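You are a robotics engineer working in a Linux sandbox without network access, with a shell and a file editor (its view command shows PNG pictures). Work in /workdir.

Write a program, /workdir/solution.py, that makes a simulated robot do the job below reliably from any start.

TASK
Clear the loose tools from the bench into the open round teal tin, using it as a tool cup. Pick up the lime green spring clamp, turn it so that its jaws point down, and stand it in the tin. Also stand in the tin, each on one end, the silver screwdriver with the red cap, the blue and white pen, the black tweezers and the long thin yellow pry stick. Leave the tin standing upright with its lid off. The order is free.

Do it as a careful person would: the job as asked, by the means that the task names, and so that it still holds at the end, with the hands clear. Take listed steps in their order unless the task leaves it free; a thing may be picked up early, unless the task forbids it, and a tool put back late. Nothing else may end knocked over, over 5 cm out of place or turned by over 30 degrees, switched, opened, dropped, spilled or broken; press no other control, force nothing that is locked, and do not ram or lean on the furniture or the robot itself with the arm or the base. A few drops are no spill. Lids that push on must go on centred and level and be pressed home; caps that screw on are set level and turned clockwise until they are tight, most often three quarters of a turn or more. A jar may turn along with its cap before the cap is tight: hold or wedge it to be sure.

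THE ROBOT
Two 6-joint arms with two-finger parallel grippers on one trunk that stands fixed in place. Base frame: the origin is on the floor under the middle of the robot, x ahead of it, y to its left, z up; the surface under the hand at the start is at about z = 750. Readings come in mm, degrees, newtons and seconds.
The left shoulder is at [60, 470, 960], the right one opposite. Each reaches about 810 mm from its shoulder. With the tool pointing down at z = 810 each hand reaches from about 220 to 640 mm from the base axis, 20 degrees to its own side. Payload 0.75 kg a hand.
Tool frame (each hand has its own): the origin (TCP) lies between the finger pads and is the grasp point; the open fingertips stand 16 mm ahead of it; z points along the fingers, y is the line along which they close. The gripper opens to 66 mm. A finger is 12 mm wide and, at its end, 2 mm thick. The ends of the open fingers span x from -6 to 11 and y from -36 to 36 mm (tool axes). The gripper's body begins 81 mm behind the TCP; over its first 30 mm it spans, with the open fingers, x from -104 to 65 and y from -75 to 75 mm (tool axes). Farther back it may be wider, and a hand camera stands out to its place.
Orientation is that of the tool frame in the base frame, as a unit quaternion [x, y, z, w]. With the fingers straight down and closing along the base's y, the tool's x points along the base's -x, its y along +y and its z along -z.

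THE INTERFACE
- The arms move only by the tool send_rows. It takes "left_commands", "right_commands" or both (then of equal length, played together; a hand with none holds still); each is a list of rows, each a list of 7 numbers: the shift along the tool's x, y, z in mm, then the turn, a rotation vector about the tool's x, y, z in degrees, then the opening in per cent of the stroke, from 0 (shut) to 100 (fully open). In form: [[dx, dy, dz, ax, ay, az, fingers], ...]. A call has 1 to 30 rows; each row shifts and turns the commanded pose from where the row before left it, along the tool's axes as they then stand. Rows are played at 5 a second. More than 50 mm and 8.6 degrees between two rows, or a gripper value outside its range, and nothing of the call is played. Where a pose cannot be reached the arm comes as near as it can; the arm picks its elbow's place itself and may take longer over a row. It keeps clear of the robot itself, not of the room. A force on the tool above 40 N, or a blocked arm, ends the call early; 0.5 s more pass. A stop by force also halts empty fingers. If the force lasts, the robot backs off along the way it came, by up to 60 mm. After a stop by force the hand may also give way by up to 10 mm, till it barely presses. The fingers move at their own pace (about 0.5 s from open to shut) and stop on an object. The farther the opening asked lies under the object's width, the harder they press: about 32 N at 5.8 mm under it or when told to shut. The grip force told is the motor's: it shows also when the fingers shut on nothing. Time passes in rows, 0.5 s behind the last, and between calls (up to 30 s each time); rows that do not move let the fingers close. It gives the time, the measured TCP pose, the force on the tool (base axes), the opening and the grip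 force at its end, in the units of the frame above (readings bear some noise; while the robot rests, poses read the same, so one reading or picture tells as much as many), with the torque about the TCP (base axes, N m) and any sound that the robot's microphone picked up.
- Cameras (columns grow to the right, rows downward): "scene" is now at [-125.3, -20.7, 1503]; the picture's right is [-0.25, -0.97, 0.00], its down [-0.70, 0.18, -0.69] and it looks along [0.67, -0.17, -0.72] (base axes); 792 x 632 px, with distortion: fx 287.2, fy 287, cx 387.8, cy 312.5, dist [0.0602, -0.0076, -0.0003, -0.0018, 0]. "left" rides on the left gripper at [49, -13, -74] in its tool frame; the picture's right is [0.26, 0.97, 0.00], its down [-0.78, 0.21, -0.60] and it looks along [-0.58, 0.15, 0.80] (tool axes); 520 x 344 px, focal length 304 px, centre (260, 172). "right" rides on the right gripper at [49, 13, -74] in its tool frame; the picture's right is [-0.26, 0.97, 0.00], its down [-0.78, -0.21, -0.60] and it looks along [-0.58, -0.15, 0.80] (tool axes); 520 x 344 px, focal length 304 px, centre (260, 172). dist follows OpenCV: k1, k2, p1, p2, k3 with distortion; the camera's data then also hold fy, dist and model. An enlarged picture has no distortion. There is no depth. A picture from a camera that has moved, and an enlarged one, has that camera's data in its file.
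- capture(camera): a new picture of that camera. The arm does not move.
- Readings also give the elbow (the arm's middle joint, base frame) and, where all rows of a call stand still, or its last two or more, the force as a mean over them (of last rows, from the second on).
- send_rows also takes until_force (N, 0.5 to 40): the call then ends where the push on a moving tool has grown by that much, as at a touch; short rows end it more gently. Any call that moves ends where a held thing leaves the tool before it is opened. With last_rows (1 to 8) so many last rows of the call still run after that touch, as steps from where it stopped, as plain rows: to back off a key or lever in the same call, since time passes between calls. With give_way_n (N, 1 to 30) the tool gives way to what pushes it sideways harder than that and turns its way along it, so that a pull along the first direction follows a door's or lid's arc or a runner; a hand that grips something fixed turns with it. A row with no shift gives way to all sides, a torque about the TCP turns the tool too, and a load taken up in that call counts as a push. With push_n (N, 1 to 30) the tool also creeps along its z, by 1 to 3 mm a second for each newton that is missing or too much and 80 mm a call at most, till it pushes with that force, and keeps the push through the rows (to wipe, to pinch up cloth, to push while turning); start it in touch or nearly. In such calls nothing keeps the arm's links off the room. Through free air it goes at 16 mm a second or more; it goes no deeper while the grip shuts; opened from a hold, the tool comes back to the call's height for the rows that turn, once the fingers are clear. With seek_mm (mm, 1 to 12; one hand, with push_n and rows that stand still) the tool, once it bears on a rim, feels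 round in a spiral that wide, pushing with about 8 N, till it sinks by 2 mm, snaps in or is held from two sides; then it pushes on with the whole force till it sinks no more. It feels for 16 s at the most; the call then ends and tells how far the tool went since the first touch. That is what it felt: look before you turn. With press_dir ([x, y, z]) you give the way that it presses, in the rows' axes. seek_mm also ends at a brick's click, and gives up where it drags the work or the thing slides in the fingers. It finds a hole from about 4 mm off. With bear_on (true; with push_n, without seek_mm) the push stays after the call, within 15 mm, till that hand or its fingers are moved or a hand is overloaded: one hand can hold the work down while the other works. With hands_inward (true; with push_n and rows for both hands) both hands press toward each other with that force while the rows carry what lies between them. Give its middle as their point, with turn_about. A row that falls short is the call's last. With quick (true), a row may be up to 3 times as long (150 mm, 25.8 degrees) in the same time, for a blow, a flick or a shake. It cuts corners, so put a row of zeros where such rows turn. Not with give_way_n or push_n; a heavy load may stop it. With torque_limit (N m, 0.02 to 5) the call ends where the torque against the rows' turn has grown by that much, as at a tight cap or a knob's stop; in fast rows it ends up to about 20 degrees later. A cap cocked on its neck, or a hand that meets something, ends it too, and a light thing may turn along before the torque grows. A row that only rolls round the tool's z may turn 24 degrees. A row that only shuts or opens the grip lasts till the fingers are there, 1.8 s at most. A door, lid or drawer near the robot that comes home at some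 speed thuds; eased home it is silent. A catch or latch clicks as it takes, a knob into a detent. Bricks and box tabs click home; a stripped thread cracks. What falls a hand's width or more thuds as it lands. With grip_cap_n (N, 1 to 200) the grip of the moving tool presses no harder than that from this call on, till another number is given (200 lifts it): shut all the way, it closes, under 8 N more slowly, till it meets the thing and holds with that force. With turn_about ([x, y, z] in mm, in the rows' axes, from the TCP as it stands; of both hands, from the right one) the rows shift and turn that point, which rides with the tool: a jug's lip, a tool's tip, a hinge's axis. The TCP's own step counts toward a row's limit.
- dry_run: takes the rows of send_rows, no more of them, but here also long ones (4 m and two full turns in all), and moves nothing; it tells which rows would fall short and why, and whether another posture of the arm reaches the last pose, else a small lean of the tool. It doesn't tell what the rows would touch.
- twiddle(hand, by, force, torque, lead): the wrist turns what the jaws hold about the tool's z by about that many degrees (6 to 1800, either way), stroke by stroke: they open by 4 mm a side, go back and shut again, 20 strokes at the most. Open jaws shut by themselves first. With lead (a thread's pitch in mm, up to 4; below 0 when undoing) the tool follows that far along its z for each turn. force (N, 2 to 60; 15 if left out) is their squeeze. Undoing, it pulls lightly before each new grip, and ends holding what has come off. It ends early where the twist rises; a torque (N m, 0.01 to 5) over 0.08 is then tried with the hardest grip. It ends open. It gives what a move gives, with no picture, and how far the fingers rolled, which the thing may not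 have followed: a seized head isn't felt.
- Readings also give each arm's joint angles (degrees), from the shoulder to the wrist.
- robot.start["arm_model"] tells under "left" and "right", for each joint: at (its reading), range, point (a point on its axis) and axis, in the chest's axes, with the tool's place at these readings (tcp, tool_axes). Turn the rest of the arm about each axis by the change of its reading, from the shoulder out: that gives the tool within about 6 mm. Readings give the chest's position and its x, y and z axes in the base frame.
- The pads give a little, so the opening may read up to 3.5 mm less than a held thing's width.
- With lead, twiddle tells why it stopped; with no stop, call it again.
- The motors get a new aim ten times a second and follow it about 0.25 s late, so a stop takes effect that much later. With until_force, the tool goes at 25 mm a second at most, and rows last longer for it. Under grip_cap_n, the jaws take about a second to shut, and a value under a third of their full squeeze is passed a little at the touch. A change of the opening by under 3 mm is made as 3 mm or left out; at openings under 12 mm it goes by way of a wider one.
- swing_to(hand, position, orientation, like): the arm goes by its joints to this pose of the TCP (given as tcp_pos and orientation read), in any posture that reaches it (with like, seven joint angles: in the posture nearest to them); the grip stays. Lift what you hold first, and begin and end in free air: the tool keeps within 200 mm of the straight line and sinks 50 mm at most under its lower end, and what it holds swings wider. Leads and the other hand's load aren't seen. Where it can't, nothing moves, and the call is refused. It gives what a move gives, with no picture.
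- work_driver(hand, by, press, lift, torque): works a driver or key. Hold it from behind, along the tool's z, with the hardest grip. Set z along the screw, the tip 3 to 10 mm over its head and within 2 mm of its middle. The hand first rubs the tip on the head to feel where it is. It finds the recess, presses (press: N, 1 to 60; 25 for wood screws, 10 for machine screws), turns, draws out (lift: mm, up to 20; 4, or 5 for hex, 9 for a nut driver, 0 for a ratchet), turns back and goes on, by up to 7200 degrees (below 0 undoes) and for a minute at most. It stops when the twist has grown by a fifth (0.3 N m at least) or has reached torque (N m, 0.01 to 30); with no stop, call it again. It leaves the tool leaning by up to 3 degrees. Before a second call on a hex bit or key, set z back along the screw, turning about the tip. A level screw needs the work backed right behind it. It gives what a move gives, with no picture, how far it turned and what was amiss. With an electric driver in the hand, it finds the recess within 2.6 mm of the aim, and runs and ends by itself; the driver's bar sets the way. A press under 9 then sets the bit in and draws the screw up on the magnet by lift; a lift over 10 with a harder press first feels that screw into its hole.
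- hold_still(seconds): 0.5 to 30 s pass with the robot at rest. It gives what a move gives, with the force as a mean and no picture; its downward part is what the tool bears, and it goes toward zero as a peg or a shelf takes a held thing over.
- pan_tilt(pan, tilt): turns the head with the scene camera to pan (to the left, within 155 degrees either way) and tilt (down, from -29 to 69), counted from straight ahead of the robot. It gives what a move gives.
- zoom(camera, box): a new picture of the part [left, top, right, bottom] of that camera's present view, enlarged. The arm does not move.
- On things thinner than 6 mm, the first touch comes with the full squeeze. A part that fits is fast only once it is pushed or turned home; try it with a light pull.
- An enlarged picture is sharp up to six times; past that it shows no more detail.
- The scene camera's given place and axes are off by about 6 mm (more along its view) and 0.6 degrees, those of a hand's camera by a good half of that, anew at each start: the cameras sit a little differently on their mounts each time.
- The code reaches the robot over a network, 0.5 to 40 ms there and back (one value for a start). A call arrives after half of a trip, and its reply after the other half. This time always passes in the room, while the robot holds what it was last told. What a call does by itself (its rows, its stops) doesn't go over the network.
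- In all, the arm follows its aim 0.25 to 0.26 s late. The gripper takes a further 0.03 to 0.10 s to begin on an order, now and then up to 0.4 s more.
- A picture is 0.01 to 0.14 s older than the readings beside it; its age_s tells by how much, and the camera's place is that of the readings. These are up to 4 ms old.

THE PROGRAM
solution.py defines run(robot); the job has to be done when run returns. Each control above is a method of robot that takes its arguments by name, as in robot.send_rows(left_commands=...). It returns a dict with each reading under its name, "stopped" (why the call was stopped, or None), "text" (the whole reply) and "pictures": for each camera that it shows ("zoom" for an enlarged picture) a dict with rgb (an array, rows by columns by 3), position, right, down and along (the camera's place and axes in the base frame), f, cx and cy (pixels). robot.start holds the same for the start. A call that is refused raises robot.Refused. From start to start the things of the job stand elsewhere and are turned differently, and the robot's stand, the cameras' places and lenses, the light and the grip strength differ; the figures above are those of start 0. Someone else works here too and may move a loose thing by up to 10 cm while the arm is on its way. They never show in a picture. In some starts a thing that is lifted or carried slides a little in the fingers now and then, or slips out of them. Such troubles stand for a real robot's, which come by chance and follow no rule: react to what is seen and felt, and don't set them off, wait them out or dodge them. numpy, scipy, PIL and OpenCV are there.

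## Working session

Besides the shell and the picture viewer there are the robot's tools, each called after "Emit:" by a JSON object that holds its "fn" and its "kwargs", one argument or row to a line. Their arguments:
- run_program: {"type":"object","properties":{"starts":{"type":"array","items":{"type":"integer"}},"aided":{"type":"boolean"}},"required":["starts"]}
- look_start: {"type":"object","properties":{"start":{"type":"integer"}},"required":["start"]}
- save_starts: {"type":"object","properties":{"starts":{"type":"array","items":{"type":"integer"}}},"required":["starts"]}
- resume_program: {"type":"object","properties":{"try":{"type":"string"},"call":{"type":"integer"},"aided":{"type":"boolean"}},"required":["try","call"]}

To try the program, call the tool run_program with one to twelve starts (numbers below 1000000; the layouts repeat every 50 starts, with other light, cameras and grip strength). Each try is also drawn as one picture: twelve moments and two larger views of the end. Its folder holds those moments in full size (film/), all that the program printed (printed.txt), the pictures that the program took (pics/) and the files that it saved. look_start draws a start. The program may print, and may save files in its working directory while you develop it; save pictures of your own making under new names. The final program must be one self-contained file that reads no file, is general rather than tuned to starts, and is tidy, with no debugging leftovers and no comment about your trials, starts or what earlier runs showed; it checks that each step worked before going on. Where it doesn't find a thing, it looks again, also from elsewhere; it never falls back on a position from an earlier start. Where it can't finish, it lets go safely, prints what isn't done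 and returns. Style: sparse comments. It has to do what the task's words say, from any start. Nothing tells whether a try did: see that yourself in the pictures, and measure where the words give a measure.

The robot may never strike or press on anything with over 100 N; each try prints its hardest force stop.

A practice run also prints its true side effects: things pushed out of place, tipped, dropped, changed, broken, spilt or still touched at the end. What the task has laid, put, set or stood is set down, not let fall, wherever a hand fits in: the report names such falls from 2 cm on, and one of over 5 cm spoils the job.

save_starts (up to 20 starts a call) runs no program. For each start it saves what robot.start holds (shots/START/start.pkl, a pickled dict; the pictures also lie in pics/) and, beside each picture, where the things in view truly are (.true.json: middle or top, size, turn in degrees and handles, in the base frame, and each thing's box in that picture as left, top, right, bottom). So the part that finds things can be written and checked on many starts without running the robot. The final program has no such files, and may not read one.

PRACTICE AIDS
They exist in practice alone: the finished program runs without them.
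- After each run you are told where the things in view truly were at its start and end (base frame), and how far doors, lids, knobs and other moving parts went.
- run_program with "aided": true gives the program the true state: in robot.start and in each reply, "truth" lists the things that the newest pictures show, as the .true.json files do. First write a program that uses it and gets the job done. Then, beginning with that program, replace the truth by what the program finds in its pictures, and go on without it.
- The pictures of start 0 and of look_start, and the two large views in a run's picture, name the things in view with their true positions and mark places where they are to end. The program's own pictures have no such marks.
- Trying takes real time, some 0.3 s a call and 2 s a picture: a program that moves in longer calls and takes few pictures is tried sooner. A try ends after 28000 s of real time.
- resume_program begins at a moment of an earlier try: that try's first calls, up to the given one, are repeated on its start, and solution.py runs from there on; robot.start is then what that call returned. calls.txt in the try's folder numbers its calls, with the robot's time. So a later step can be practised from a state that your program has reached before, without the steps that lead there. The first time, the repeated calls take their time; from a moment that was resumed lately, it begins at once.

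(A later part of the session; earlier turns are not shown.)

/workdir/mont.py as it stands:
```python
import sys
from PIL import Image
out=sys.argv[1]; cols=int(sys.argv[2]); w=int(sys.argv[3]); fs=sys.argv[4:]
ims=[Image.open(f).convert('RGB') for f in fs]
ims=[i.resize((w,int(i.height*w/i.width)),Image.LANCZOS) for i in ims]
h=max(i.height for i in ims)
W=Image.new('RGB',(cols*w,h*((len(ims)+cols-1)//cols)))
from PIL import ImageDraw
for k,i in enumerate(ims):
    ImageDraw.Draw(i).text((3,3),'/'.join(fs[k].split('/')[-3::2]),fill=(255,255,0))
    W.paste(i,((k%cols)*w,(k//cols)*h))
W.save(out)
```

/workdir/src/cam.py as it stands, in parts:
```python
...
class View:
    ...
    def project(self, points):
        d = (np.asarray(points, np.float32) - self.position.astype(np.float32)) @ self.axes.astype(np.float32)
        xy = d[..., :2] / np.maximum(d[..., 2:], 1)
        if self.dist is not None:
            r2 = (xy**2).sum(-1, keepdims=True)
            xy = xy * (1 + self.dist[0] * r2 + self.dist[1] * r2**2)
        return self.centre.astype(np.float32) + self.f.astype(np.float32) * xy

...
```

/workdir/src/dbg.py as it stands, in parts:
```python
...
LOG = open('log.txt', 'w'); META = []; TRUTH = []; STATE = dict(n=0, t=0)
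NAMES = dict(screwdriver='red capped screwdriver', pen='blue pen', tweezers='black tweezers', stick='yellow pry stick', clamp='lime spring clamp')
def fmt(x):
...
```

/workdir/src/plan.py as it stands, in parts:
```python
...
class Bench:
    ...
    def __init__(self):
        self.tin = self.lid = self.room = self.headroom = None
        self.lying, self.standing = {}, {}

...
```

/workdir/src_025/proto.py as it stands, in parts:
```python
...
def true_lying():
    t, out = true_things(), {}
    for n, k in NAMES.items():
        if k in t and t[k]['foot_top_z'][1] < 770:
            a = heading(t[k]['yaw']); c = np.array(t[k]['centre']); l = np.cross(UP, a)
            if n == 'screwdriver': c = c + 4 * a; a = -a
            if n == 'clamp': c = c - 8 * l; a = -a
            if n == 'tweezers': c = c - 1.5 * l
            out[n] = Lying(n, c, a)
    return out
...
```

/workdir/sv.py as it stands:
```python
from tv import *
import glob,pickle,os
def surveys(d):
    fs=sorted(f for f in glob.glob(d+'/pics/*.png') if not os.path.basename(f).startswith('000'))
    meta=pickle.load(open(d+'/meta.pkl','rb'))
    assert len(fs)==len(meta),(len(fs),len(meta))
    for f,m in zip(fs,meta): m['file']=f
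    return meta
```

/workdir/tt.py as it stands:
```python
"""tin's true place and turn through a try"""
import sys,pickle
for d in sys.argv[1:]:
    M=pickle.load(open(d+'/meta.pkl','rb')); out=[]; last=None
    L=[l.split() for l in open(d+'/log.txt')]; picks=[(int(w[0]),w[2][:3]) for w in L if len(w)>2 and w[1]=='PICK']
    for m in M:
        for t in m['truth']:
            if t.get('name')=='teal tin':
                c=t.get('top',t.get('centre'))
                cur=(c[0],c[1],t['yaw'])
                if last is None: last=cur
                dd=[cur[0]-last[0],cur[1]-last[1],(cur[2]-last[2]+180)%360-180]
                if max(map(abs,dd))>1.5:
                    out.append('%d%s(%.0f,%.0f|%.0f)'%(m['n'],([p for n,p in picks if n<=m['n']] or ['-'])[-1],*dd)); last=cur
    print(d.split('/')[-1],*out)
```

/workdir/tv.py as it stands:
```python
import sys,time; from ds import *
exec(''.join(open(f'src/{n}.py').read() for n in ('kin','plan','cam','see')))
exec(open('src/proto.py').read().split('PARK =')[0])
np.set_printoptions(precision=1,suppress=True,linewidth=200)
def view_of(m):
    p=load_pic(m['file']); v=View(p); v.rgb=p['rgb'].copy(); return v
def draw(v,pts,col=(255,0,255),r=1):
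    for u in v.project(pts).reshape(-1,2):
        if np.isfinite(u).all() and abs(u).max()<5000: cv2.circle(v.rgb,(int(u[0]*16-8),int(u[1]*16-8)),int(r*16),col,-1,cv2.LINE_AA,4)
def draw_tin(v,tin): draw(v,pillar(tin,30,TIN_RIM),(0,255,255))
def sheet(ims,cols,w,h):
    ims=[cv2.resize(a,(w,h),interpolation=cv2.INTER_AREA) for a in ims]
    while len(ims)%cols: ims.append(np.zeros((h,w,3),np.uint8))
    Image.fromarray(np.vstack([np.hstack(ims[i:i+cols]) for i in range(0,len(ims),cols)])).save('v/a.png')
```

```bash
cd /workdir && python ev.py runs/028_* ; python tt.py runs/028_*; for s in 64 20 14; do grep -E "PICK|lifted|STOP|SURVEY" runs/028_start$s/log.txt | cut -c1-110 | grep -v SURVEY| head -12; done; python mont.py v/a.png 2 960 runs/028_start{64,20,14,25}/film/11_*.png
```

```text
028_start14 relay claR relay claL claL z9 tweL z0 stiL z2 scrL z2 relay penR penL z1 t=547
028_start20 relay claR <20:tight right 141.02 3.00 5.49> <22:tight right 5.49 5.49 136.68> relay claR <40:tight right 141.54 3.00 5.49> claL z6 relay tweL tweL z0 stiL z3 relay scrL scrL z1 penR z-3 t=678
028_start25 claR z8 relay tweL tweL z3 stiL z-1 scrL z10 penR z3 t=454
028_start64 relay claR relay claR <<30:STOP (right hand): the force on the tool passed its limit>> claL z6 tweL z1 stiL z1 scrL z3 relay penR <389:resync> penL z1 t=528
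028_start14
028_start20 221twe(-2,-1|0)
028_start25
028_start64 268sti(2,0|-1)
  6 PICK clamp right [1.0 69.0 33.0 -16.0 -14.0 8.0] aside 13 fix [0.0 0.0]
 12 PICK clamp right [1.0 69.0 33.0 -12.0 -14.0 7.6] aside 13 fix [-10.7 12.6]
 30 STOP stopped in row 1 (right hand): the force on the tool passed its limit at 40 N (the readings are from 
 38   lifted 6.60 grip z 6.12
 64 PICK clamp left [1.0 70.0 22.3 0.0 0.0 0.2] aside 0 fix [-11.7 14.8]
 86   lifted 12.20 grip z 1.87
130 PICK tweezers left [-1.0 86.0 12.0 0.0 0.0 0.7] aside 0 fix [-13.9 8.5]
151   lifted 4.00 grip z -2.78
201 PICK stick left [1.0 107.0 12.0 0.0 0.0 0.3] aside 0 fix [-14.2 7.5]
224   lifted 3.60 grip z -2.18
275 PICK screwdriver left [1.0 121.0 19.0 0.0 0.0 0.2] aside 0 fix [-14.4 6.7]
299   lifted 9.60 grip z -1.67
 20 PICK clamp right [-1.0 8.0 0.0 24.0 0.0 8.3] aside 13 fix [0.0 0.0]
 40 PICK clamp right [-1.0 8.0 0.0 24.0 0.0 8.3] aside 13 fix [18.1 6.4]
 67   lifted 5.40 grip z -2.39
 97 PICK clamp left [1.0 70.0 22.3 0.0 0.0 0.2] aside 0 fix [21.1 6.4]
126   lifted 12.60 grip z 1.87
187 PICK tweezers left [-1.0 89.6 0.0 -8.0 -28.0 8.4] aside 0 fix [19.9 2.8]
208   lifted 3.00 grip z 0.12
223 PICK tweezers left [1.0 92.0 19.0 0.0 0.0 0.2] aside 0 fix [16.9 -1.4]
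245   lifted 3.00 grip z -1.97
300 PICK stick left [-1.0 104.0 12.0 0.0 12.0 2.0] aside 0 fix [17.2 -1.9]
324   lifted 3.30 grip z 0.72
375 PICK screwdriver left [-1.0 64.0 0.0 0.0 0.0 0.0] aside 0 fix [16.6 -2.4]
  6 PICK clamp right [-1.0 8.0 -12.0 20.0 0.0 6.4] aside 13 fix [0.0 0.0]
 23   lifted 6.00 grip z -1.78
 36 PICK clamp left [1.0 34.0 -12.0 0.0 0.0 0.5] aside 0 fix [1.4 9.4]
 57   lifted 20.40 grip z 0.88
 73 PICK clamp left [1.0 70.0 22.3 0.0 0.0 0.2] aside 0 fix [1.0 0.4]
 94   lifted 12.00 grip z -0.43
141 PICK tweezers left [-1.0 86.0 12.0 0.0 0.0 0.7] aside 0 fix [-0.4 1.7]
161   lifted 3.90 grip z -2.58
213 PICK stick left [1.0 107.0 19.0 0.0 0.0 0.2] aside 0 fix [0.5 2.8]
235   lifted 3.60 grip z -3.17
288 PICK screwdriver left [1.0 121.0 19.0 0.0 0.0 0.2] aside 0 fix [0.9 3.1]
310   lifted 9.90 grip z -1.57
```

View /workdir/v/a.png

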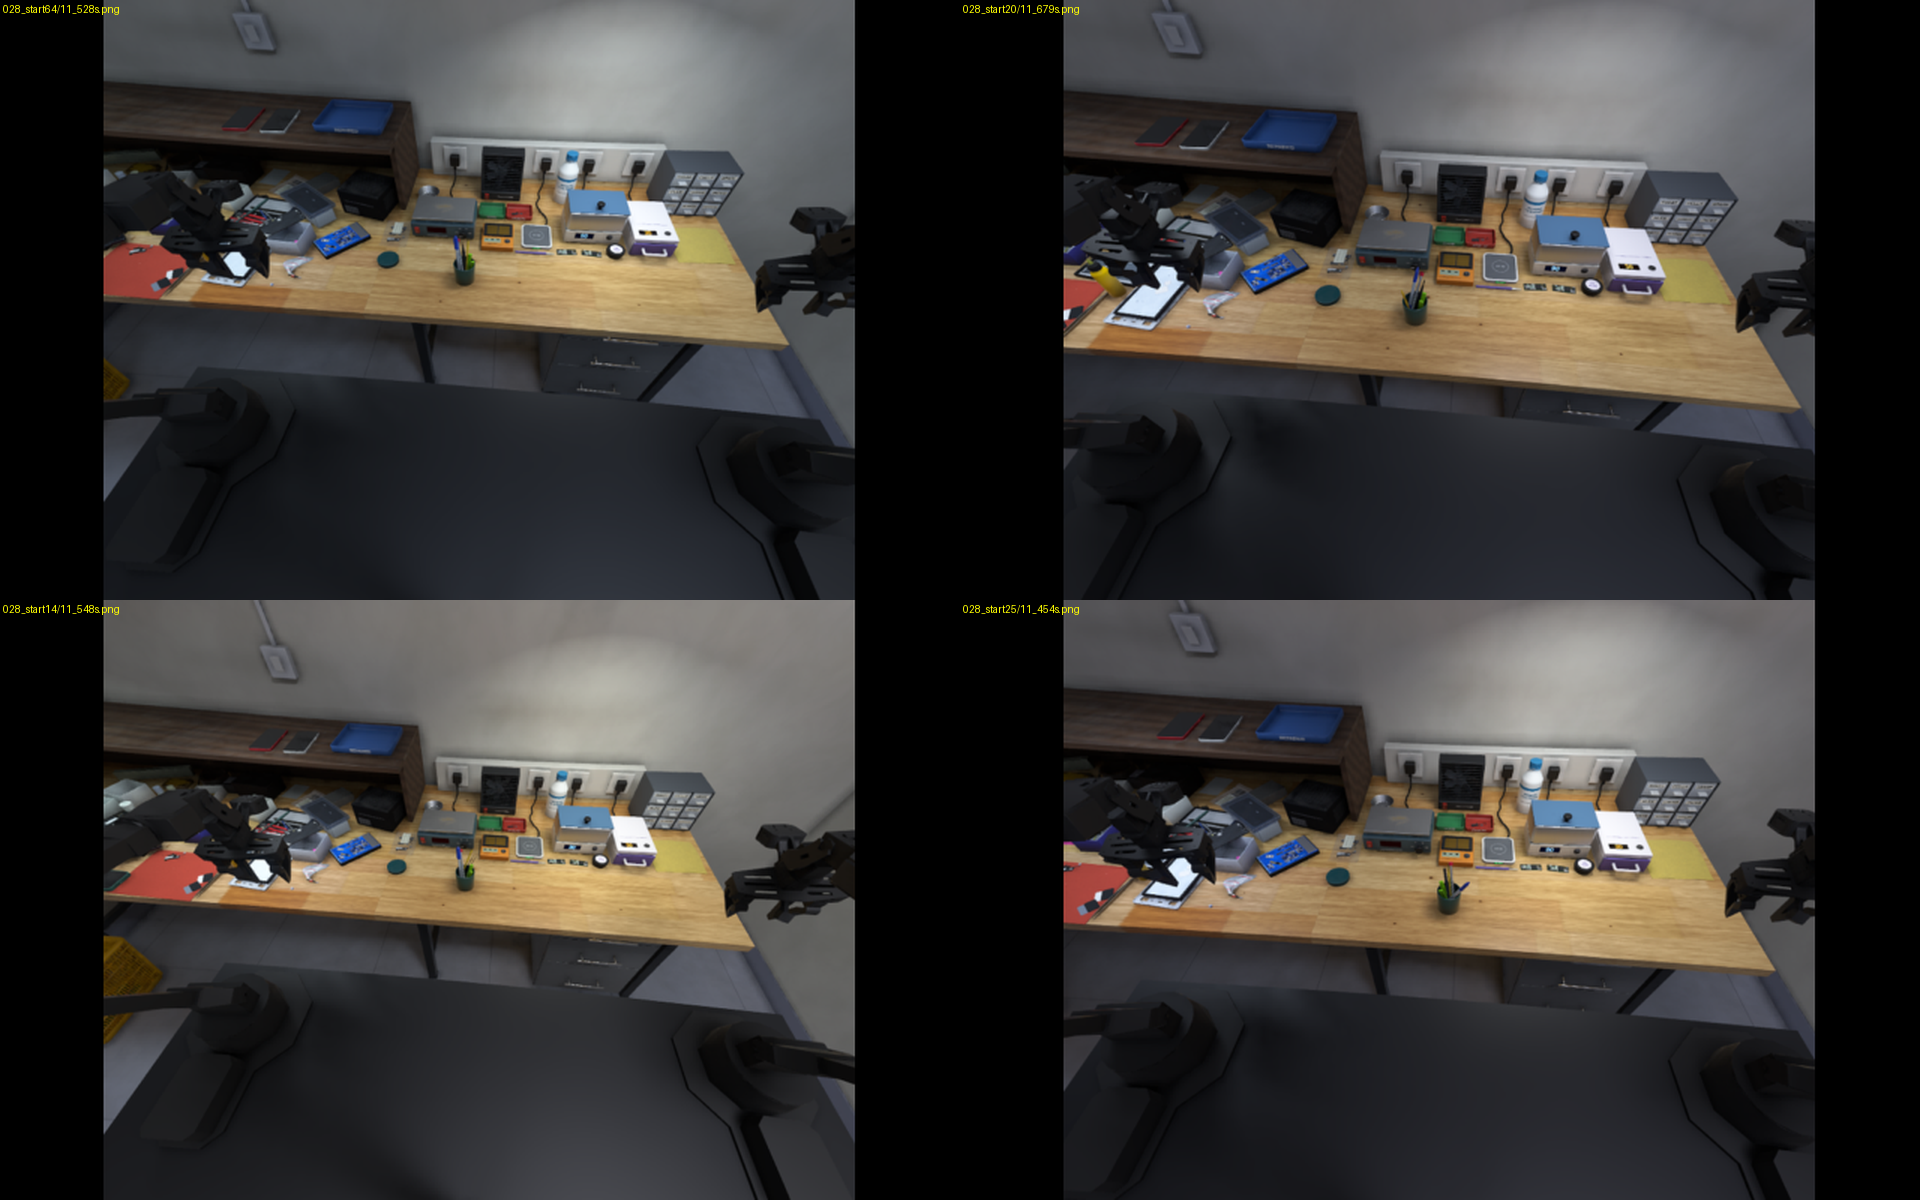

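```bash
cd /workdir && cat > ok.py <<'EOF'
"""End state of aided tries: lowest point, top and offset of each tool; close-ups in v/a.png"""
from sv import *
N=['lime spring clamp','black tweezers','yellow pry stick','red capped screwdriver','blue pen']; ims=[]
for d in sys.argv[1:]:
    M=surveys(d); T={}
    for m in M:
        for t in m['truth']:
            if t.get('centre') and 'foot_top_z' in t: T[t['name']]=t
    if T: print(d[5:],' '.join('%s %.0f-%.0f'%(n.split()[-1][:3],*(np.array(T[n]['foot_top_z'])-750)) for n in N if n in T))
    i=max(k for k,m in enumerate(M) if any(f['tag']=='standing' for f in m.get('fits',[])))
    for m in M[i-1:i+1]:
        v=view_of(m); f=[f for f in M[i]['fits'] if f['tag']=='standing'][0]
        v.position,v.axes=f['cam'][0 if m is M[i-1] else 1]
        c=v.project(f['tin']+[0,0,70]); r=95*v.f[0]/np.linalg.norm(v.position-f['tin'])
        A=np.array([[160/r,0,160-160/r*c[0]],[0,160/r,160-160/r*c[1]]]); a=cv2.warpAffine((255*(v.rgb/255.)**0.7).astype(np.uint8),A,(320,320),flags=cv2.INTER_CUBIC)
        if v.axes[2,1]>0: a=a[::-1,::-1].copy()
        cv2.putText(a,d.split('start')[1],(5,25),0,0.8,(255,255,0),2); ims.append(a)
sheet(ims,min(6,len(ims)),320,320)
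EOF
python ok.py runs/028_*; grep " in stick" runs/028_start20/log.txt
```

```text
028_start14 cla 4-80 twe 4-104 sti 3-111 scr 1-102 pen 1-123
028_start20 cla 3-80 twe 2-94 sti 4-126 scr 1-103 pen 3-128
028_start25 cla 4-80 twe 5-98 sti 4-105 scr 2-105 pen 2-127
028_start64 cla 4-81 twe 2-96 sti 3-113 scr 1-103 pen 1-125
370     in stick 0.36 [-14.8 4.2 4.3] lean 11@26
433     in stick 0.39 [-14.9 4.9 4.6] lean 11@24
478     in stick 0.40 [-15.8 4.6 5.0] lean 8@67
511     in stick 0.25 [-17.4 3.7 0.7] lean 10@54
556     in stick 0.22 [-18.1 1.4 0.6] lean 11@102
```

View /workdir/v/a.png

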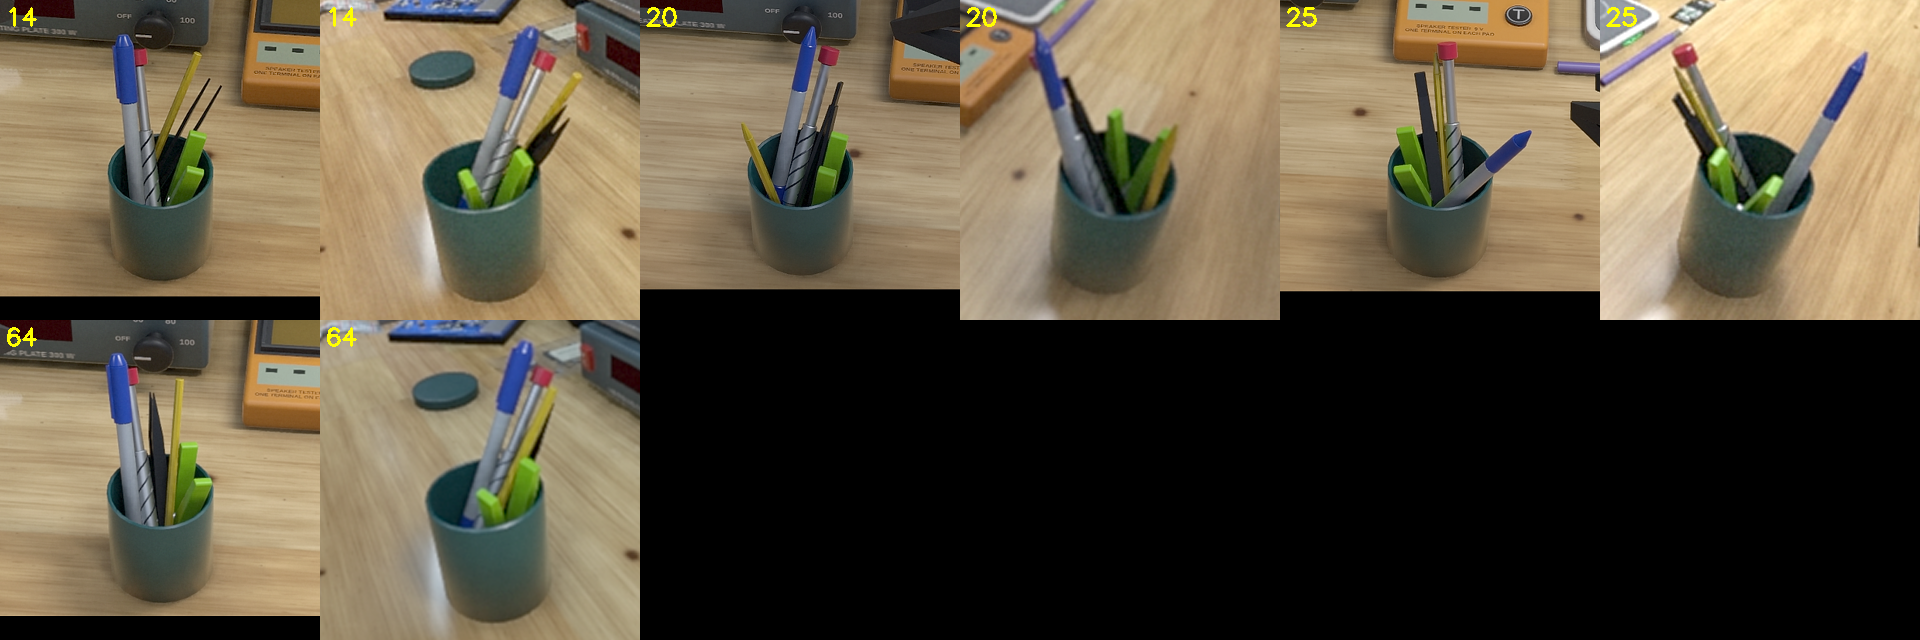

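Emit:
{"fn": "run_program", "kwargs": {
  "starts": [26,27,28,29,30,31,32,33],
  "aided": true
}}

```text
start 26: the program ran to its end; ended at 494 s after 431 calls; force stops 0; side effects: none; picture: runs/029_start26/film.png
truly, at the start (base frame, mm): lime spring clamp middle [515.0, -104.0, 755.0], turned -106.0 degrees; teal tin top [424.0, 48.0, 754.0], turned 52.0 degrees; red capped screwdriver middle [346.0, -62.0, 755.0], turned 88.0 degrees; blue pen middle [459.0, -286.0, 755.0], turned 80.0 degrees; black tweezers middle [402.0, 138.0, 754.0], turned -170.0 degrees; yellow pry stick middle [378.0, 252.0, 752.0], turned -164.0 degrees; red capped screwdriver swivel middle [349.0, 3.0, 755.0], turned to -0.0 degrees (shut 0.0, open 360.0); black tweezers leg middle [402.0, 142.0, 754.0], turned to -0.0 degrees (shut 0.0, open 4.0); teal tin middle [424.0, 48.0, 781.0], turned 52.0 degrees; clamp arm middle [500.0, -100.0, 755.0], turned to -0.0 degrees (shut 0.0, open 28.0); glue brush middle [570.0, -162.0, 754.0], turned -90.0 degrees; test button middle [595.0, -75.0, 773.0], slid to -0.0 (shut 0.0, open 2.0); teal tin lid middle [500.0, 280.0, 755.0], turned -90.0 degrees; logic board middle [585.0, -260.0, 751.0], turned -86.0 degrees; speaker tester middle [625.0, -45.0, 763.0], turned -90.0 degrees; heat dial middle [603.0, 64.0, 779.0], turned to 0.0 degrees (shut 0.0, open 180.0)
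truly, at the end (base frame, mm): lime spring clamp middle [414.0, 59.0, 792.0], turned 75.0 degrees; red capped screwdriver middle [430.0, 33.0, 804.0], turned -19.0 degrees; blue pen middle [445.0, 41.0, 821.0], turned 147.0 degrees; black tweezers middle [410.0, 52.0, 807.0], turned -88.0 degrees; yellow pry stick middle [402.0, 42.0, 810.0], turned 73.0 degrees; small glue cap middle [375.0, 579.0, 751.0], turned -90.0 degrees; squeezed glue tube middle [448.0, 544.0, 757.0], turned -90.0 degrees; brass wool ball middle [514.0, 589.0, 760.0], turned -90.0 degrees; teal card holder middle [524.0, 564.0, 757.0], turned -93.0 degrees; right white box middle [542.0, 582.0, 778.0], turned -93.0 degrees; pink pick middle [542.0, 570.0, 761.0], turned -28.0 degrees; white film scrap middle [471.0, 690.0, 763.0], turned -60.0 degrees; removed phone display middle [574.0, 619.0, 807.0], turned -128.0 degrees; large foam tray middle [471.0, 699.0, 761.0], turned -95.0 degrees; purple pick case middle [562.0, 558.0, 758.0], turned -93.0 degrees; white tablet frame middle [461.0, 703.0, 753.0], turned -96.0 degrees
truly, parts that move: red capped screwdriver swivel turns from 0 (shut) to 360 (open) degrees: -0 at the start, -8.6 to 2 on the way, -4 at the end; black tweezers leg turns from 0 (shut) to 4 (open) degrees: -0 at the start, -0 to 3.9 on the way, -0 at the end; clamp arm turns from 0 (shut) to 28 (open) degrees: -0 at the start, -0 to 28 on the way, -0 at the end; test button slides from 0 (shut) to 2 (open) mm: -0 at the start, -0 to -0 on the way, -0 at the end; heat dial turns from 0 (shut) to 180 (open) degrees: 0 at the start, 0 to 0 on the way, 0 at the end; curing button slides from 0 (shut) to 2 (open) mm: -0 at the start, -0 to -0 on the way, -0 at the end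; heating plate switch turns from -9 (shut) to 9 (open) degrees: -9 at the start, -9 to -9 on the way, -9 at the end; cleaner start button slides from 0 (shut) to 2 (open) mm: -0 at the start, -0 to -0 on the way, -0 at the end
The screwdriver was stood in the tin, but could not be seen there afterwards.

start 27: the program ran to its end; ended at 448 s after 392 calls; force stops 0; side effects: none; picture: runs/029_start27/film.png
truly, at the start (base frame, mm): lime spring clamp middle [368.0, -5.0, 755.0], turned 53.0 degrees; teal tin top [478.0, -115.0, 754.0], turned -119.0 degrees; red capped screwdriver middle [321.0, 112.0, 755.0], turned 89.0 degrees; blue pen middle [404.0, -291.0, 755.0], turned 76.0 degrees; black tweezers middle [468.0, 99.0, 754.0], turned -137.0 degrees; yellow pry stick middle [363.0, 234.0, 752.0], turned -136.0 degrees; red capped screwdriver swivel middle [322.0, 177.0, 755.0], turned to -0.0 degrees (shut 0.0, open 360.0); black tweezers leg middle [465.0, 103.0, 754.0], turned to -0.0 degrees (shut 0.0, open 4.0); teal tin lid middle [500.0, 280.0, 755.0], turned -90.0 degrees; clamp arm middle [381.0, -14.0, 755.0], turned to -0.0 degrees (shut 0.0, open 28.0); teal tin middle [478.0, -115.0, 781.0], turned -119.0 degrees; heating plate switch middle [613.0, 210.0, 782.0], turned to -9.0 degrees (shut -9.0, open 9.0); shielded earpiece speaker middle [597.0, 280.0, 754.0], turned -88.0 degrees; heat dial middle [603.0, 64.0, 779.0], turned to 0.0 degrees (shut 0.0, open 180.0); clear mixed flex bag middle [623.0, 282.0, 754.0]; slim earpiece speaker middle [625.0, 281.0, 753.0], turned -91.0 degrees
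truly, at the end (base frame, mm): lime spring clamp middle [490.0, -132.0, 792.0], turned -75.0 degrees; teal tin top [479.0, -118.0, 754.0], turned -119.0 degrees; red capped screwdriver middle [491.0, -111.0, 802.0], turned 4.0 degrees; blue pen middle [493.0, -102.0, 813.0], turned -176.0 degrees; black tweezers middle [491.0, -119.0, 802.0], turned 2.0 degrees; yellow pry stick middle [494.0, -126.0, 804.0], turned -180.0 degrees; small glue cap middle [375.0, 579.0, 751.0], turned -90.0 degrees; squeezed glue tube middle [448.0, 544.0, 757.0], turned -90.0 degrees; brass wool ball middle [514.0, 589.0, 760.0], turned -90.0 degrees; teal card holder middle [524.0, 564.0, 757.0], turned -93.0 degrees; pink pick middle [542.0, 570.0, 761.0], turned -28.0 degrees; right white box middle [542.0, 581.0, 778.0], turned -93.0 degrees; white film scrap middle [471.0, 690.0, 763.0], turned -60.0 degrees; removed phone display middle [574.0, 619.0, 807.0], turned -128.0 degrees; large foam tray middle [471.0, 698.0, 761.0], turned -95.0 degrees; purple pick case middle [562.0, 558.0, 758.0], turned -93.0 degrees
truly, parts that move: red capped screwdriver swivel turns from 0 (shut) to 360 (open) degrees: -0 at the start, -1.8 to 11.1 on the way, 11 at the end; black tweezers leg turns from 0 (shut) to 4 (open) degrees: -0 at the start, -0 to 3.9 on the way, -0 at the end; clamp arm turns from 0 (shut) to 28 (open) degrees: -0 at the start, -0 to 28 on the way, -0 at the end; heating plate switch turns from -9 (shut) to 9 (open) degrees: -9 at the start, -9 to -9 on the way, -9 at the end; heat dial turns from 0 (shut) to 180 (open) degrees: 0 at the start, 0 to 0 on the way, 0 at the end; curing button slides from 0 (shut) to 2 (open) mm: -0 at the start, -0 to -0 on the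 way, -0 at the end; test button slides from 0 (shut) to 2 (open) mm: -0 at the start, -0 to -0 on the way, -0 at the end; cleaner lid turns from 0 (shut) to 105 (open) degrees: -0 at the start, -0 to -0 on the way, -0 at the end
The screwdriver was stood in the tin, but could not be seen there afterwards.

start 28: the program ran to its end; ended at 480 s after 410 calls; force stops 0; side effects: none; picture: runs/029_start28/film.png
truly, at the start (base frame, mm): lime spring clamp middle [362.0, -125.0, 755.0], turned 87.0 degrees; teal tin top [511.0, 49.0, 754.0], turned -74.0 degrees; red capped screwdriver middle [387.0, 8.0, 755.0], turned -40.0 degrees; blue pen middle [546.0, -116.0, 755.0], turned -80.0 degrees; black tweezers middle [571.0, 168.0, 754.0], turned 12.0 degrees; yellow pry stick middle [416.0, 221.0, 752.0], turned -131.0 degrees; clamp arm middle [378.0, -125.0, 755.0], turned to -0.0 degrees (shut 0.0, open 28.0); red capped screwdriver swivel middle [437.0, -34.0, 755.0], turned to -0.0 degrees (shut 0.0, open 360.0); teal tin lid middle [550.0, 280.0, 755.0], turned -90.0 degrees; teal tin middle [511.0, 49.0, 781.0], turned -74.0 degrees; black tweezers leg middle [571.0, 164.0, 754.0], turned to -0.0 degrees (shut 0.0, open 4.0); heating plate switch middle [663.0, 210.0, 782.0], turned to -9.0 degrees (shut -9.0, open 9.0); shielded earpiece speaker middle [647.0, 280.0, 754.0], turned -88.0 degrees; heat dial middle [653.0, 64.0, 779.0], turned to 0.0 degrees (shut 0.0, open 180.0); glue brush middle [620.0, -162.0, 754.0], turned -90.0 degrees; clear mixed flex bag middle [673.0, 282.0, 754.0]
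truly, at the end (base frame, mm): lime spring clamp middle [522.0, 39.0, 791.0], turned -74.0 degrees; teal tin top [513.0, 48.0, 754.0], turned -79.0 degrees; red capped screwdriver middle [498.0, 41.0, 804.0], turned -110.0 degrees; blue pen middle [525.0, 55.0, 820.0], turned 103.0 degrees; black tweezers middle [527.0, 46.0, 804.0], turned 132.0 degrees; yellow pry stick middle [533.0, 50.0, 806.0], turned -30.0 degrees; small glue cap middle [425.0, 579.0, 751.0], turned -90.0 degrees; squeezed glue tube middle [498.0, 544.0, 757.0], turned -90.0 degrees; pink pick middle [592.0, 570.0, 761.0], turned -28.0 degrees; right white box middle [592.0, 582.0, 778.0], turned -93.0 degrees; large foam tray middle [521.0, 699.0, 761.0], turned -95.0 degrees; white tablet frame middle [511.0, 703.0, 753.0], turned -96.0 degrees; removed phone display middle [624.0, 619.0, 807.0], turned -128.0 degrees; purple pick case middle [612.0, 558.0, 758.0], turned -93.0 degrees; teal tin lid middle [550.0, 280.0, 755.0], turned -90.0 degrees; blue test board middle [623.0, 444.0, 757.0], turned -44.0 degrees
truly, parts that move: clamp arm turns from 0 (shut) to 28 (open) degrees: -0 at the start, -0 to 28 on the way, -0 at the end; red capped screwdriver swivel turns from 0 (shut) to 360 (open) degrees: -0 at the start, -177.3 to 25.1 on the way, -177.3 at the end; black tweezers leg turns from 0 (shut) to 4 (open) degrees: -0 at the start, -0 to 3.9 on the way, -0 at the end; heating plate switch turns from -9 (shut) to 9 (open) degrees: -9 at the start, -9 to -9 on the way, -9 at the end; heat dial turns from 0 (shut) to 180 (open) degrees: 0 at the start, 0 to 0 on the way, 0 at the end; test button slides from 0 (shut) to 2 (open) mm: -0 at the start, -0 to -0 on the way, -0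 at the end; curing button slides from 0 (shut) to 2 (open) mm: -0 at the start, -0 to -0 on the way, -0 at the end

start 29: the program ran to its end; ended at 461 s after 398 calls; force stops 0; side effects: none; picture: runs/029_start29/film.png
truly, at the start (base frame, mm): lime spring clamp middle [440.0, 121.0, 755.0], turned 22.0 degrees; teal tin top [436.0, 51.0, 754.0], turned 90.0 degrees; red capped screwdriver middle [520.0, 176.0, 755.0], turned -169.0 degrees; blue pen middle [492.0, -100.0, 755.0], turned 160.0 degrees; black tweezers middle [483.0, 325.0, 754.0], turned -76.0 degrees; yellow pry stick middle [398.0, 376.0, 752.0], turned 120.0 degrees; teal tin middle [436.0, 51.0, 781.0], turned 90.0 degrees; clamp arm middle [446.0, 106.0, 755.0], turned to -0.0 degrees (shut 0.0, open 28.0); black tweezers leg middle [479.0, 324.0, 754.0], turned to -0.0 degrees (shut 0.0, open 4.0); red capped screwdriver swivel middle [457.0, 163.0, 755.0], turned to -0.0 degrees (shut 0.0, open 360.0); teal tin lid middle [550.0, 380.0, 755.0], turned -90.0 degrees; glue brush middle [620.0, -62.0, 754.0], turned -90.0 degrees; test button middle [645.0, 25.0, 773.0], slid to -0.0 (shut 0.0, open 2.0); heating plate switch middle [663.0, 310.0, 782.0], turned to -9.0 degrees (shut -9.0, open 9.0); speaker tester middle [675.0, 55.0, 763.0], turned -90.0 degrees; logic board middle [635.0, -160.0, 751.0], turned -86.0 degrees
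truly, at the end (base frame, mm): lime spring clamp middle [444.0, 39.0, 792.0], turned -77.0 degrees; teal tin top [432.0, 48.0, 754.0], turned 92.0 degrees; red capped screwdriver middle [419.0, 58.0, 804.0], turned 101.0 degrees; blue pen middle [452.0, 58.0, 817.0], turned -25.0 degrees; black tweezers middle [441.0, 47.0, 798.0], turned 170.0 degrees; yellow pry stick middle [449.0, 53.0, 805.0], turned 167.0 degrees; squeezed glue tube middle [498.0, 644.0, 757.0], turned -90.0 degrees; teal tin lid middle [550.0, 380.0, 755.0], turned -90.0 degrees; blue test board middle [623.0, 544.0, 757.0], turned -44.0 degrees; pink pick middle [592.0, 670.0, 761.0], turned -28.0 degrees; right white box middle [592.0, 682.0, 778.0], turned -93.0 degrees; curing button middle [670.0, -440.0, 813.0], slid to -0.0 (shut 0.0, open 2.0); shielded earpiece speaker middle [647.0, 380.0, 754.0], turned -88.0 degrees; red capped screwdriver swivel middle [411.0, 95.0, 857.0], turned to -10.4 degrees (shut 0.0, open 360.0); removed phone display middle [624.0, 719.0, 807.0], turned -128.0 degrees; large foam tray middle [521.0, 799.0, 761.0], turned -95.0 degrees
truly, parts that move: clamp arm turns from 0 (shut) to 28 (open) degrees: -0 at the start, -0 to 28 on the way, -0 at the end; black tweezers leg turns from 0 (shut) to 4 (open) degrees: -0 at the start, -0 to 3.9 on the way, -0 at the end; red capped screwdriver swivel turns from 0 (shut) to 360 (open) degrees: -0 at the start, -73.3 to -0 on the way, -10.4 at the end; test button slides from 0 (shut) to 2 (open) mm: -0 at the start, -0 to -0 on the way, -0 at the end; heating plate switch turns from -9 (shut) to 9 (open) degrees: -9 at the start, -9 to -9 on the way, -9 at the end; curing button slides from 0 (shut) to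 2 (open) mm: -0 at the start, -0 to -0 on the way, -0 at the end; heat dial turns from 0 (shut) to 180 (open) degrees: 0 at the start, 0 to 0 on the way, 0 at the end

start 30: the program ran to its end; ended at 441 s after 382 calls; force stops 1, the hardest at 40 N; side effects: none; picture: runs/029_start30/film.png
truly, at the start (base frame, mm): lime spring clamp middle [559.0, -9.0, 755.0], turned -7.0 degrees; teal tin top [487.0, 85.0, 754.0], turned 47.0 degrees; red capped screwdriver middle [397.0, 129.0, 755.0], turned -88.0 degrees; blue pen middle [378.0, -37.0, 755.0], turned 65.0 degrees; black tweezers middle [510.0, 279.0, 754.0], turned 161.0 degrees; yellow pry stick middle [396.0, 335.0, 752.0], turned -116.0 degrees; black tweezers leg middle [512.0, 283.0, 754.0], turned to -0.0 degrees (shut 0.0, open 4.0); teal tin lid middle [550.0, 380.0, 755.0], turned -90.0 degrees; teal tin middle [487.0, 85.0, 781.0], turned 47.0 degrees; curing button middle [670.0, -440.0, 813.0], slid to -0.0 (shut 0.0, open 2.0); yellow microfibre cloth middle [698.0, -562.0, 751.0], its own corners [[616.0, -483.0, 751.0], [619.0, -640.0, 751.0], [776.0, -640.0, 751.0], [773.0, -482.0, 751.0]], 100% lying open; heating plate switch middle [663.0, 310.0, 782.0], turned to -9.0 degrees (shut -9.0, open 9.0); shielded earpiece speaker middle [647.0, 380.0, 754.0], turned -88.0 degrees; heat dial middle [653.0, 164.0, 779.0], turned to 0.0 degrees (shut 0.0, open 180.0); clear mixed flex bag middle [673.0, 382.0, 754.0]; slim earpiece speaker middle [675.0, 381.0, 753.0], turned -91.0 degrees
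truly, at the end (base frame, mm): lime spring clamp middle [481.0, 97.0, 791.0], turned 94.0 degrees; teal tin top [487.0, 85.0, 754.0], turned 46.0 degrees; red capped screwdriver middle [491.0, 91.0, 806.0], turned 105.0 degrees; blue pen middle [486.0, 64.0, 811.0], turned 127.0 degrees; black tweezers middle [492.0, 74.0, 800.0], turned -48.0 degrees; yellow pry stick middle [489.0, 98.0, 804.0], turned 91.0 degrees; squeezed glue tube middle [498.0, 644.0, 757.0], turned -90.0 degrees; teal tin lid middle [550.0, 380.0, 755.0], turned -90.0 degrees; blue test board middle [623.0, 544.0, 757.0], turned -45.0 degrees; curing button middle [670.0, -440.0, 813.0], slid to -0.0 (shut 0.0, open 2.0); pink pick middle [592.0, 670.0, 761.0], turned -28.0 degrees; right white box middle [592.0, 681.0, 778.0], turned -93.0 degrees; red capped screwdriver swivel middle [483.0, 122.0, 862.0], turned to -76.0 degrees (shut 0.0, open 360.0); shielded earpiece speaker middle [647.0, 380.0, 754.0], turned -88.0 degrees; white film scrap middle [522.0, 790.0, 763.0], turned -60.0 degrees; removed phone display middle [624.0, 719.0, 807.0], turned -128.0 degrees
truly, parts that move: black tweezers leg turns from 0 (shut) to 4 (open) degrees: -0 at the start, -0 to 3.9 on the way, -0 at the end; curing button slides from 0 (shut) to 2 (open) mm: -0 at the start, -0 to -0 on the way, -0 at the end; heating plate switch turns from -9 (shut) to 9 (open) degrees: -9 at the start, -9 to -9 on the way, -9 at the end; heat dial turns from 0 (shut) to 180 (open) degrees: 0 at the start, 0 to 0 on the way, 0 at the end; curing drawer slides from 0 (shut) to 150 (open) mm: 0 at the start, 0 to 0 on the way, 0 at the end; clamp arm turns from 0 (shut) to 28 (open) degrees: -0 at the start,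 -0 to 28 on the way, -0 at the end; test button slides from 0 (shut) to 2 (open) mm: -0 at the start, -0 to -0 on the way, -0 at the end; red capped screwdriver swivel turns from 0 (shut) to 360 (open) degrees: -0 at the start, -76 to -0 on the way, -76 at the end

start 31: the program ran to its end; ended at 713 s after 562 calls; force stops 0; side effects: none; picture: runs/029_start31/film.png
truly, at the start (base frame, mm): lime spring clamp middle [405.0, 29.0, 755.0], turned 8.0 degrees; teal tin top [562.0, 107.0, 754.0], turned 101.0 degrees; red capped screwdriver middle [389.0, 161.0, 755.0], turned -105.0 degrees; blue pen middle [457.0, -109.0, 755.0], turned -141.0 degrees; black tweezers middle [499.0, 240.0, 754.0], turned 9.0 degrees; yellow pry stick middle [408.0, 416.0, 752.0], turned -64.0 degrees; clamp arm middle [407.0, 13.0, 755.0], turned to -0.0 degrees (shut 0.0, open 28.0); red capped screwdriver swivel middle [373.0, 99.0, 755.0], turned to -0.0 degrees (shut 0.0, open 360.0); black tweezers leg middle [499.0, 236.0, 754.0], turned to -0.0 degrees (shut 0.0, open 4.0); teal tin lid middle [550.0, 380.0, 755.0], turned -90.0 degrees; teal tin middle [562.0, 107.0, 781.0], turned 101.0 degrees; glue brush middle [620.0, -62.0, 754.0], turned -90.0 degrees; test button middle [645.0, 25.0, 773.0], slid to -0.0 (shut 0.0, open 2.0); heating plate switch middle [663.0, 310.0, 782.0], turned to -9.0 degrees (shut -9.0, open 9.0); shielded earpiece speaker middle [647.0, 380.0, 754.0], turned -88.0 degrees; clear mixed flex bag middle [673.0, 382.0, 754.0]
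truly, at the end (base frame, mm): lime spring clamp middle [573.0, 96.0, 792.0], turned -77.0 degrees; teal tin top [562.0, 106.0, 754.0], turned 101.0 degrees; red capped screwdriver middle [563.0, 100.0, 807.0], turned -18.0 degrees; blue pen middle [580.0, 117.0, 812.0], turned 169.0 degrees; black tweezers middle [572.0, 103.0, 798.0], turned 171.0 degrees; yellow pry stick middle [578.0, 110.0, 803.0], turned -12.0 degrees; squeezed glue tube middle [498.0, 644.0, 757.0], turned -90.0 degrees; teal tin lid middle [550.0, 380.0, 755.0], turned -90.0 degrees; blue test board middle [623.0, 544.0, 757.0], turned -45.0 degrees; pink pick middle [592.0, 670.0, 761.0], turned -28.0 degrees; curing button middle [670.0, -440.0, 813.0], slid to -0.0 (shut 0.0, open 2.0); right white box middle [592.0, 681.0, 778.0], turned -93.0 degrees; shielded earpiece speaker middle [647.0, 380.0, 754.0], turned -88.0 degrees; white film scrap middle [522.0, 790.0, 763.0], turned -60.0 degrees; removed phone display middle [624.0, 719.0, 807.0], turned -128.0 degrees
truly, parts that move: clamp arm turns from 0 (shut) to 28 (open) degrees: -0 at the start, -0 to 28 on the way, -0 at the end; red capped screwdriver swivel turns from 0 (shut) to 360 (open) degrees: -0 at the start, -0 to 5.2 on the way, 5.2 at the end; black tweezers leg turns from 0 (shut) to 4 (open) degrees: -0 at the start, -0 to 3.9 on the way, -0 at the end; test button slides from 0 (shut) to 2 (open) mm: -0 at the start, -0 to -0 on the way, -0 at the end; heating plate switch turns from -9 (shut) to 9 (open) degrees: -9 at the start, -9 to -9 on the way, -9 at the end; curing button slides from 0 (shut) to 2 (open) mm: -0 at the start, -0 to -0 on the way, -0 at the end; heat dial turns from 0 (shut) to 180 (open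) degrees: 0 at the start, 0 to 0 on the way, 0 at the end; cleaner start button slides from 0 (shut) to 2 (open) mm: -0 at the start, -0 to -0 on the way, -0 at the end
tweezers: no hand can get at it
tweezers: no hand can get at it
tweezers: no hand can get at it
tweezers: no hand can get at it
tweezers: no hand can get at it
tweezers: no hand can get at it
Not done: the tweezers is not in the tin.

start 32: the program ran to its end; ended at 594 s after 499 calls; force stops 0; side effects: none; picture: runs/029_start32/film.png
truly, at the start (base frame, mm): lime spring clamp middle [575.0, -192.0, 755.0], turned 109.0 degrees; teal tin top [590.0, 105.0, 754.0], turned 146.0 degrees; red capped screwdriver middle [450.0, -52.0, 755.0], turned 2.0 degrees; blue pen middle [402.0, -121.0, 755.0], turned 36.0 degrees; black tweezers middle [515.0, 113.0, 754.0], turned -88.0 degrees; yellow pry stick middle [414.0, 287.0, 752.0], turned -177.0 degrees; red capped screwdriver swivel middle [515.0, -50.0, 755.0], turned to -0.0 degrees (shut 0.0, open 360.0); black tweezers leg middle [511.0, 113.0, 754.0], turned to -0.0 degrees (shut 0.0, open 4.0); clamp arm middle [590.0, -186.0, 755.0], turned to -0.0 degrees (shut 0.0, open 28.0); teal tin middle [590.0, 105.0, 781.0], turned 146.0 degrees; teal tin lid middle [550.0, 280.0, 755.0], turned -90.0 degrees; glue brush middle [620.0, -162.0, 754.0], turned -90.0 degrees; test button middle [645.0, -75.0, 773.0], slid to -0.0 (shut 0.0, open 2.0); logic board middle [635.0, -260.0, 751.0], turned -86.0 degrees; heat dial middle [653.0, 64.0, 779.0], turned to 0.0 degrees (shut 0.0, open 180.0); heating plate switch middle [663.0, 210.0, 782.0], turned to -9.0 degrees (shut -9.0, open 9.0)
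truly, at the end (base frame, mm): lime spring clamp middle [598.0, 92.0, 792.0], turned -68.0 degrees; teal tin top [590.0, 105.0, 754.0], turned 145.0 degrees; red capped screwdriver middle [604.0, 108.0, 802.0], turned -23.0 degrees; blue pen middle [609.0, 115.0, 814.0], turned 158.0 degrees; black tweezers middle [598.0, 99.0, 798.0], turned 160.0 degrees; yellow pry stick middle [580.0, 100.0, 815.0], turned 120.0 degrees; small glue cap middle [425.0, 579.0, 751.0], turned -90.0 degrees; squeezed glue tube middle [498.0, 544.0, 757.0], turned -90.0 degrees; pink pick middle [592.0, 570.0, 761.0], turned -28.0 degrees; right white box middle [592.0, 581.0, 778.0], turned -93.0 degrees; large foam tray middle [521.0, 698.0, 761.0], turned -95.0 degrees; white tablet frame middle [511.0, 703.0, 753.0], turned -96.0 degrees; removed phone display middle [624.0, 619.0, 807.0], turned -128.0 degrees; purple pick case middle [612.0, 558.0, 758.0], turned -93.0 degrees; teal tin lid middle [550.0, 280.0, 755.0], turned -90.0 degrees; blue test board middle [623.0, 444.0, 757.0], turned -45.0 degrees
truly, parts that move: red capped screwdriver swivel turns from 0 (shut) to 360 (open) degrees: -0 at the start, -0.5 to 2.4 on the way, 2.4 at the end; black tweezers leg turns from 0 (shut) to 4 (open) degrees: -0 at the start, -0 to 3.9 on the way, -0 at the end; clamp arm turns from 0 (shut) to 28 (open) degrees: -0 at the start, -0 to 28 on the way, -0 at the end; test button slides from 0 (shut) to 2 (open) mm: -0 at the start, -0 to -0 on the way, -0 at the end; heat dial turns from 0 (shut) to 180 (open) degrees: 0 at the start, 0 to 0 on the way, 0 at the end; heating plate switch turns from -9 (shut) to 9 (open) degrees: -9 at the start, -9 to -9 on the way, -9 at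 the end; curing button slides from 0 (shut) to 2 (open) mm: -0 at the start, -0 to -0 on the way, -0 at the end; cleaner lid turns from 0 (shut) to 105 (open) degrees: -0 at the start, -0 to -0 on the way, -0 at the end

start 33: the program ran to its end; ended at 469 s after 415 calls; force stops 1, the hardest at 47 N; side effects: none; picture: runs/029_start33/film.png
truly, at the start (base frame, mm): lime spring clamp middle [456.0, -23.0, 755.0], turned -67.0 degrees; teal tin top [437.0, 149.0, 754.0], turned -63.0 degrees; red capped screwdriver middle [330.0, 193.0, 755.0], turned 106.0 degrees; blue pen middle [361.0, -99.0, 755.0], turned 172.0 degrees; black tweezers middle [530.0, 271.0, 754.0], turned -50.0 degrees; yellow pry stick middle [342.0, 337.0, 752.0], turned 152.0 degrees; clamp arm middle [441.0, -29.0, 755.0], turned to -0.0 degrees (shut 0.0, open 28.0); teal tin lid middle [500.0, 380.0, 755.0], turned -90.0 degrees; red capped screwdriver swivel middle [312.0, 255.0, 755.0], turned to -0.0 degrees (shut 0.0, open 360.0); black tweezers leg middle [526.0, 268.0, 754.0], turned to -0.0 degrees (shut 0.0, open 4.0); teal tin middle [437.0, 149.0, 781.0], turned -63.0 degrees; heating plate switch middle [613.0, 310.0, 782.0], turned to -9.0 degrees (shut -9.0, open 9.0); glue brush middle [570.0, -62.0, 754.0], turned -90.0 degrees; shielded earpiece speaker middle [597.0, 380.0, 754.0], turned -88.0 degrees; test button middle [595.0, 25.0, 773.0], slid to -0.0 (shut 0.0, open 2.0); heat dial middle [603.0, 164.0, 779.0], turned to 0.0 degrees (shut 0.0, open 180.0)
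truly, at the end (base frame, mm): lime spring clamp middle [443.0, 134.0, 792.0], turned -85.0 degrees; teal tin top [436.0, 149.0, 754.0], turned -63.0 degrees; red capped screwdriver middle [450.0, 149.0, 802.0], turned -25.0 degrees; blue pen middle [448.0, 154.0, 819.0], turned 110.0 degrees; black tweezers middle [444.0, 141.0, 798.0], turned 157.0 degrees; yellow pry stick middle [443.0, 141.0, 808.0], turned 152.0 degrees; squeezed glue tube middle [448.0, 644.0, 757.0], turned -90.0 degrees; teal tin lid middle [500.0, 380.0, 755.0], turned -90.0 degrees; blue test board middle [573.0, 544.0, 757.0], turned -44.0 degrees; curing button middle [620.0, -440.0, 813.0], slid to -0.0 (shut 0.0, open 2.0); right white box middle [542.0, 682.0, 778.0], turned -93.0 degrees; shielded earpiece speaker middle [597.0, 380.0, 754.0], turned -88.0 degrees; removed phone display middle [574.0, 719.0, 807.0], turned -128.0 degrees; glue pot lid middle [588.0, -303.0, 766.0], turned -90.0 degrees; slim earpiece speaker middle [625.0, 381.0, 753.0], turned -91.0 degrees; clear mixed flex bag middle [623.0, 382.0, 754.0]
truly, parts that move: clamp arm turns from 0 (shut) to 28 (open) degrees: -0 at the start, -0 to 28 on the way, -0 at the end; red capped screwdriver swivel turns from 0 (shut) to 360 (open) degrees: -0 at the start, -0.1 to 6.4 on the way, 6.4 at the end; black tweezers leg turns from 0 (shut) to 4 (open) degrees: -0 at the start, -0 to 3.9 on the way, -0 at the end; heating plate switch turns from -9 (shut) to 9 (open) degrees: -9 at the start, -9 to -9 on the way, -9 at the end; test button slides from 0 (shut) to 2 (open) mm: -0 at the start, -0 to -0 on the way, -0 at the end; heat dial turns from 0 (shut) to 180 (open) degrees: 0 at the start, 0 to 0 on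 the way, 0 at the end; curing button slides from 0 (shut) to 2 (open) mm: -0 at the start, -0 to -0 on the way, -0 at the end
```

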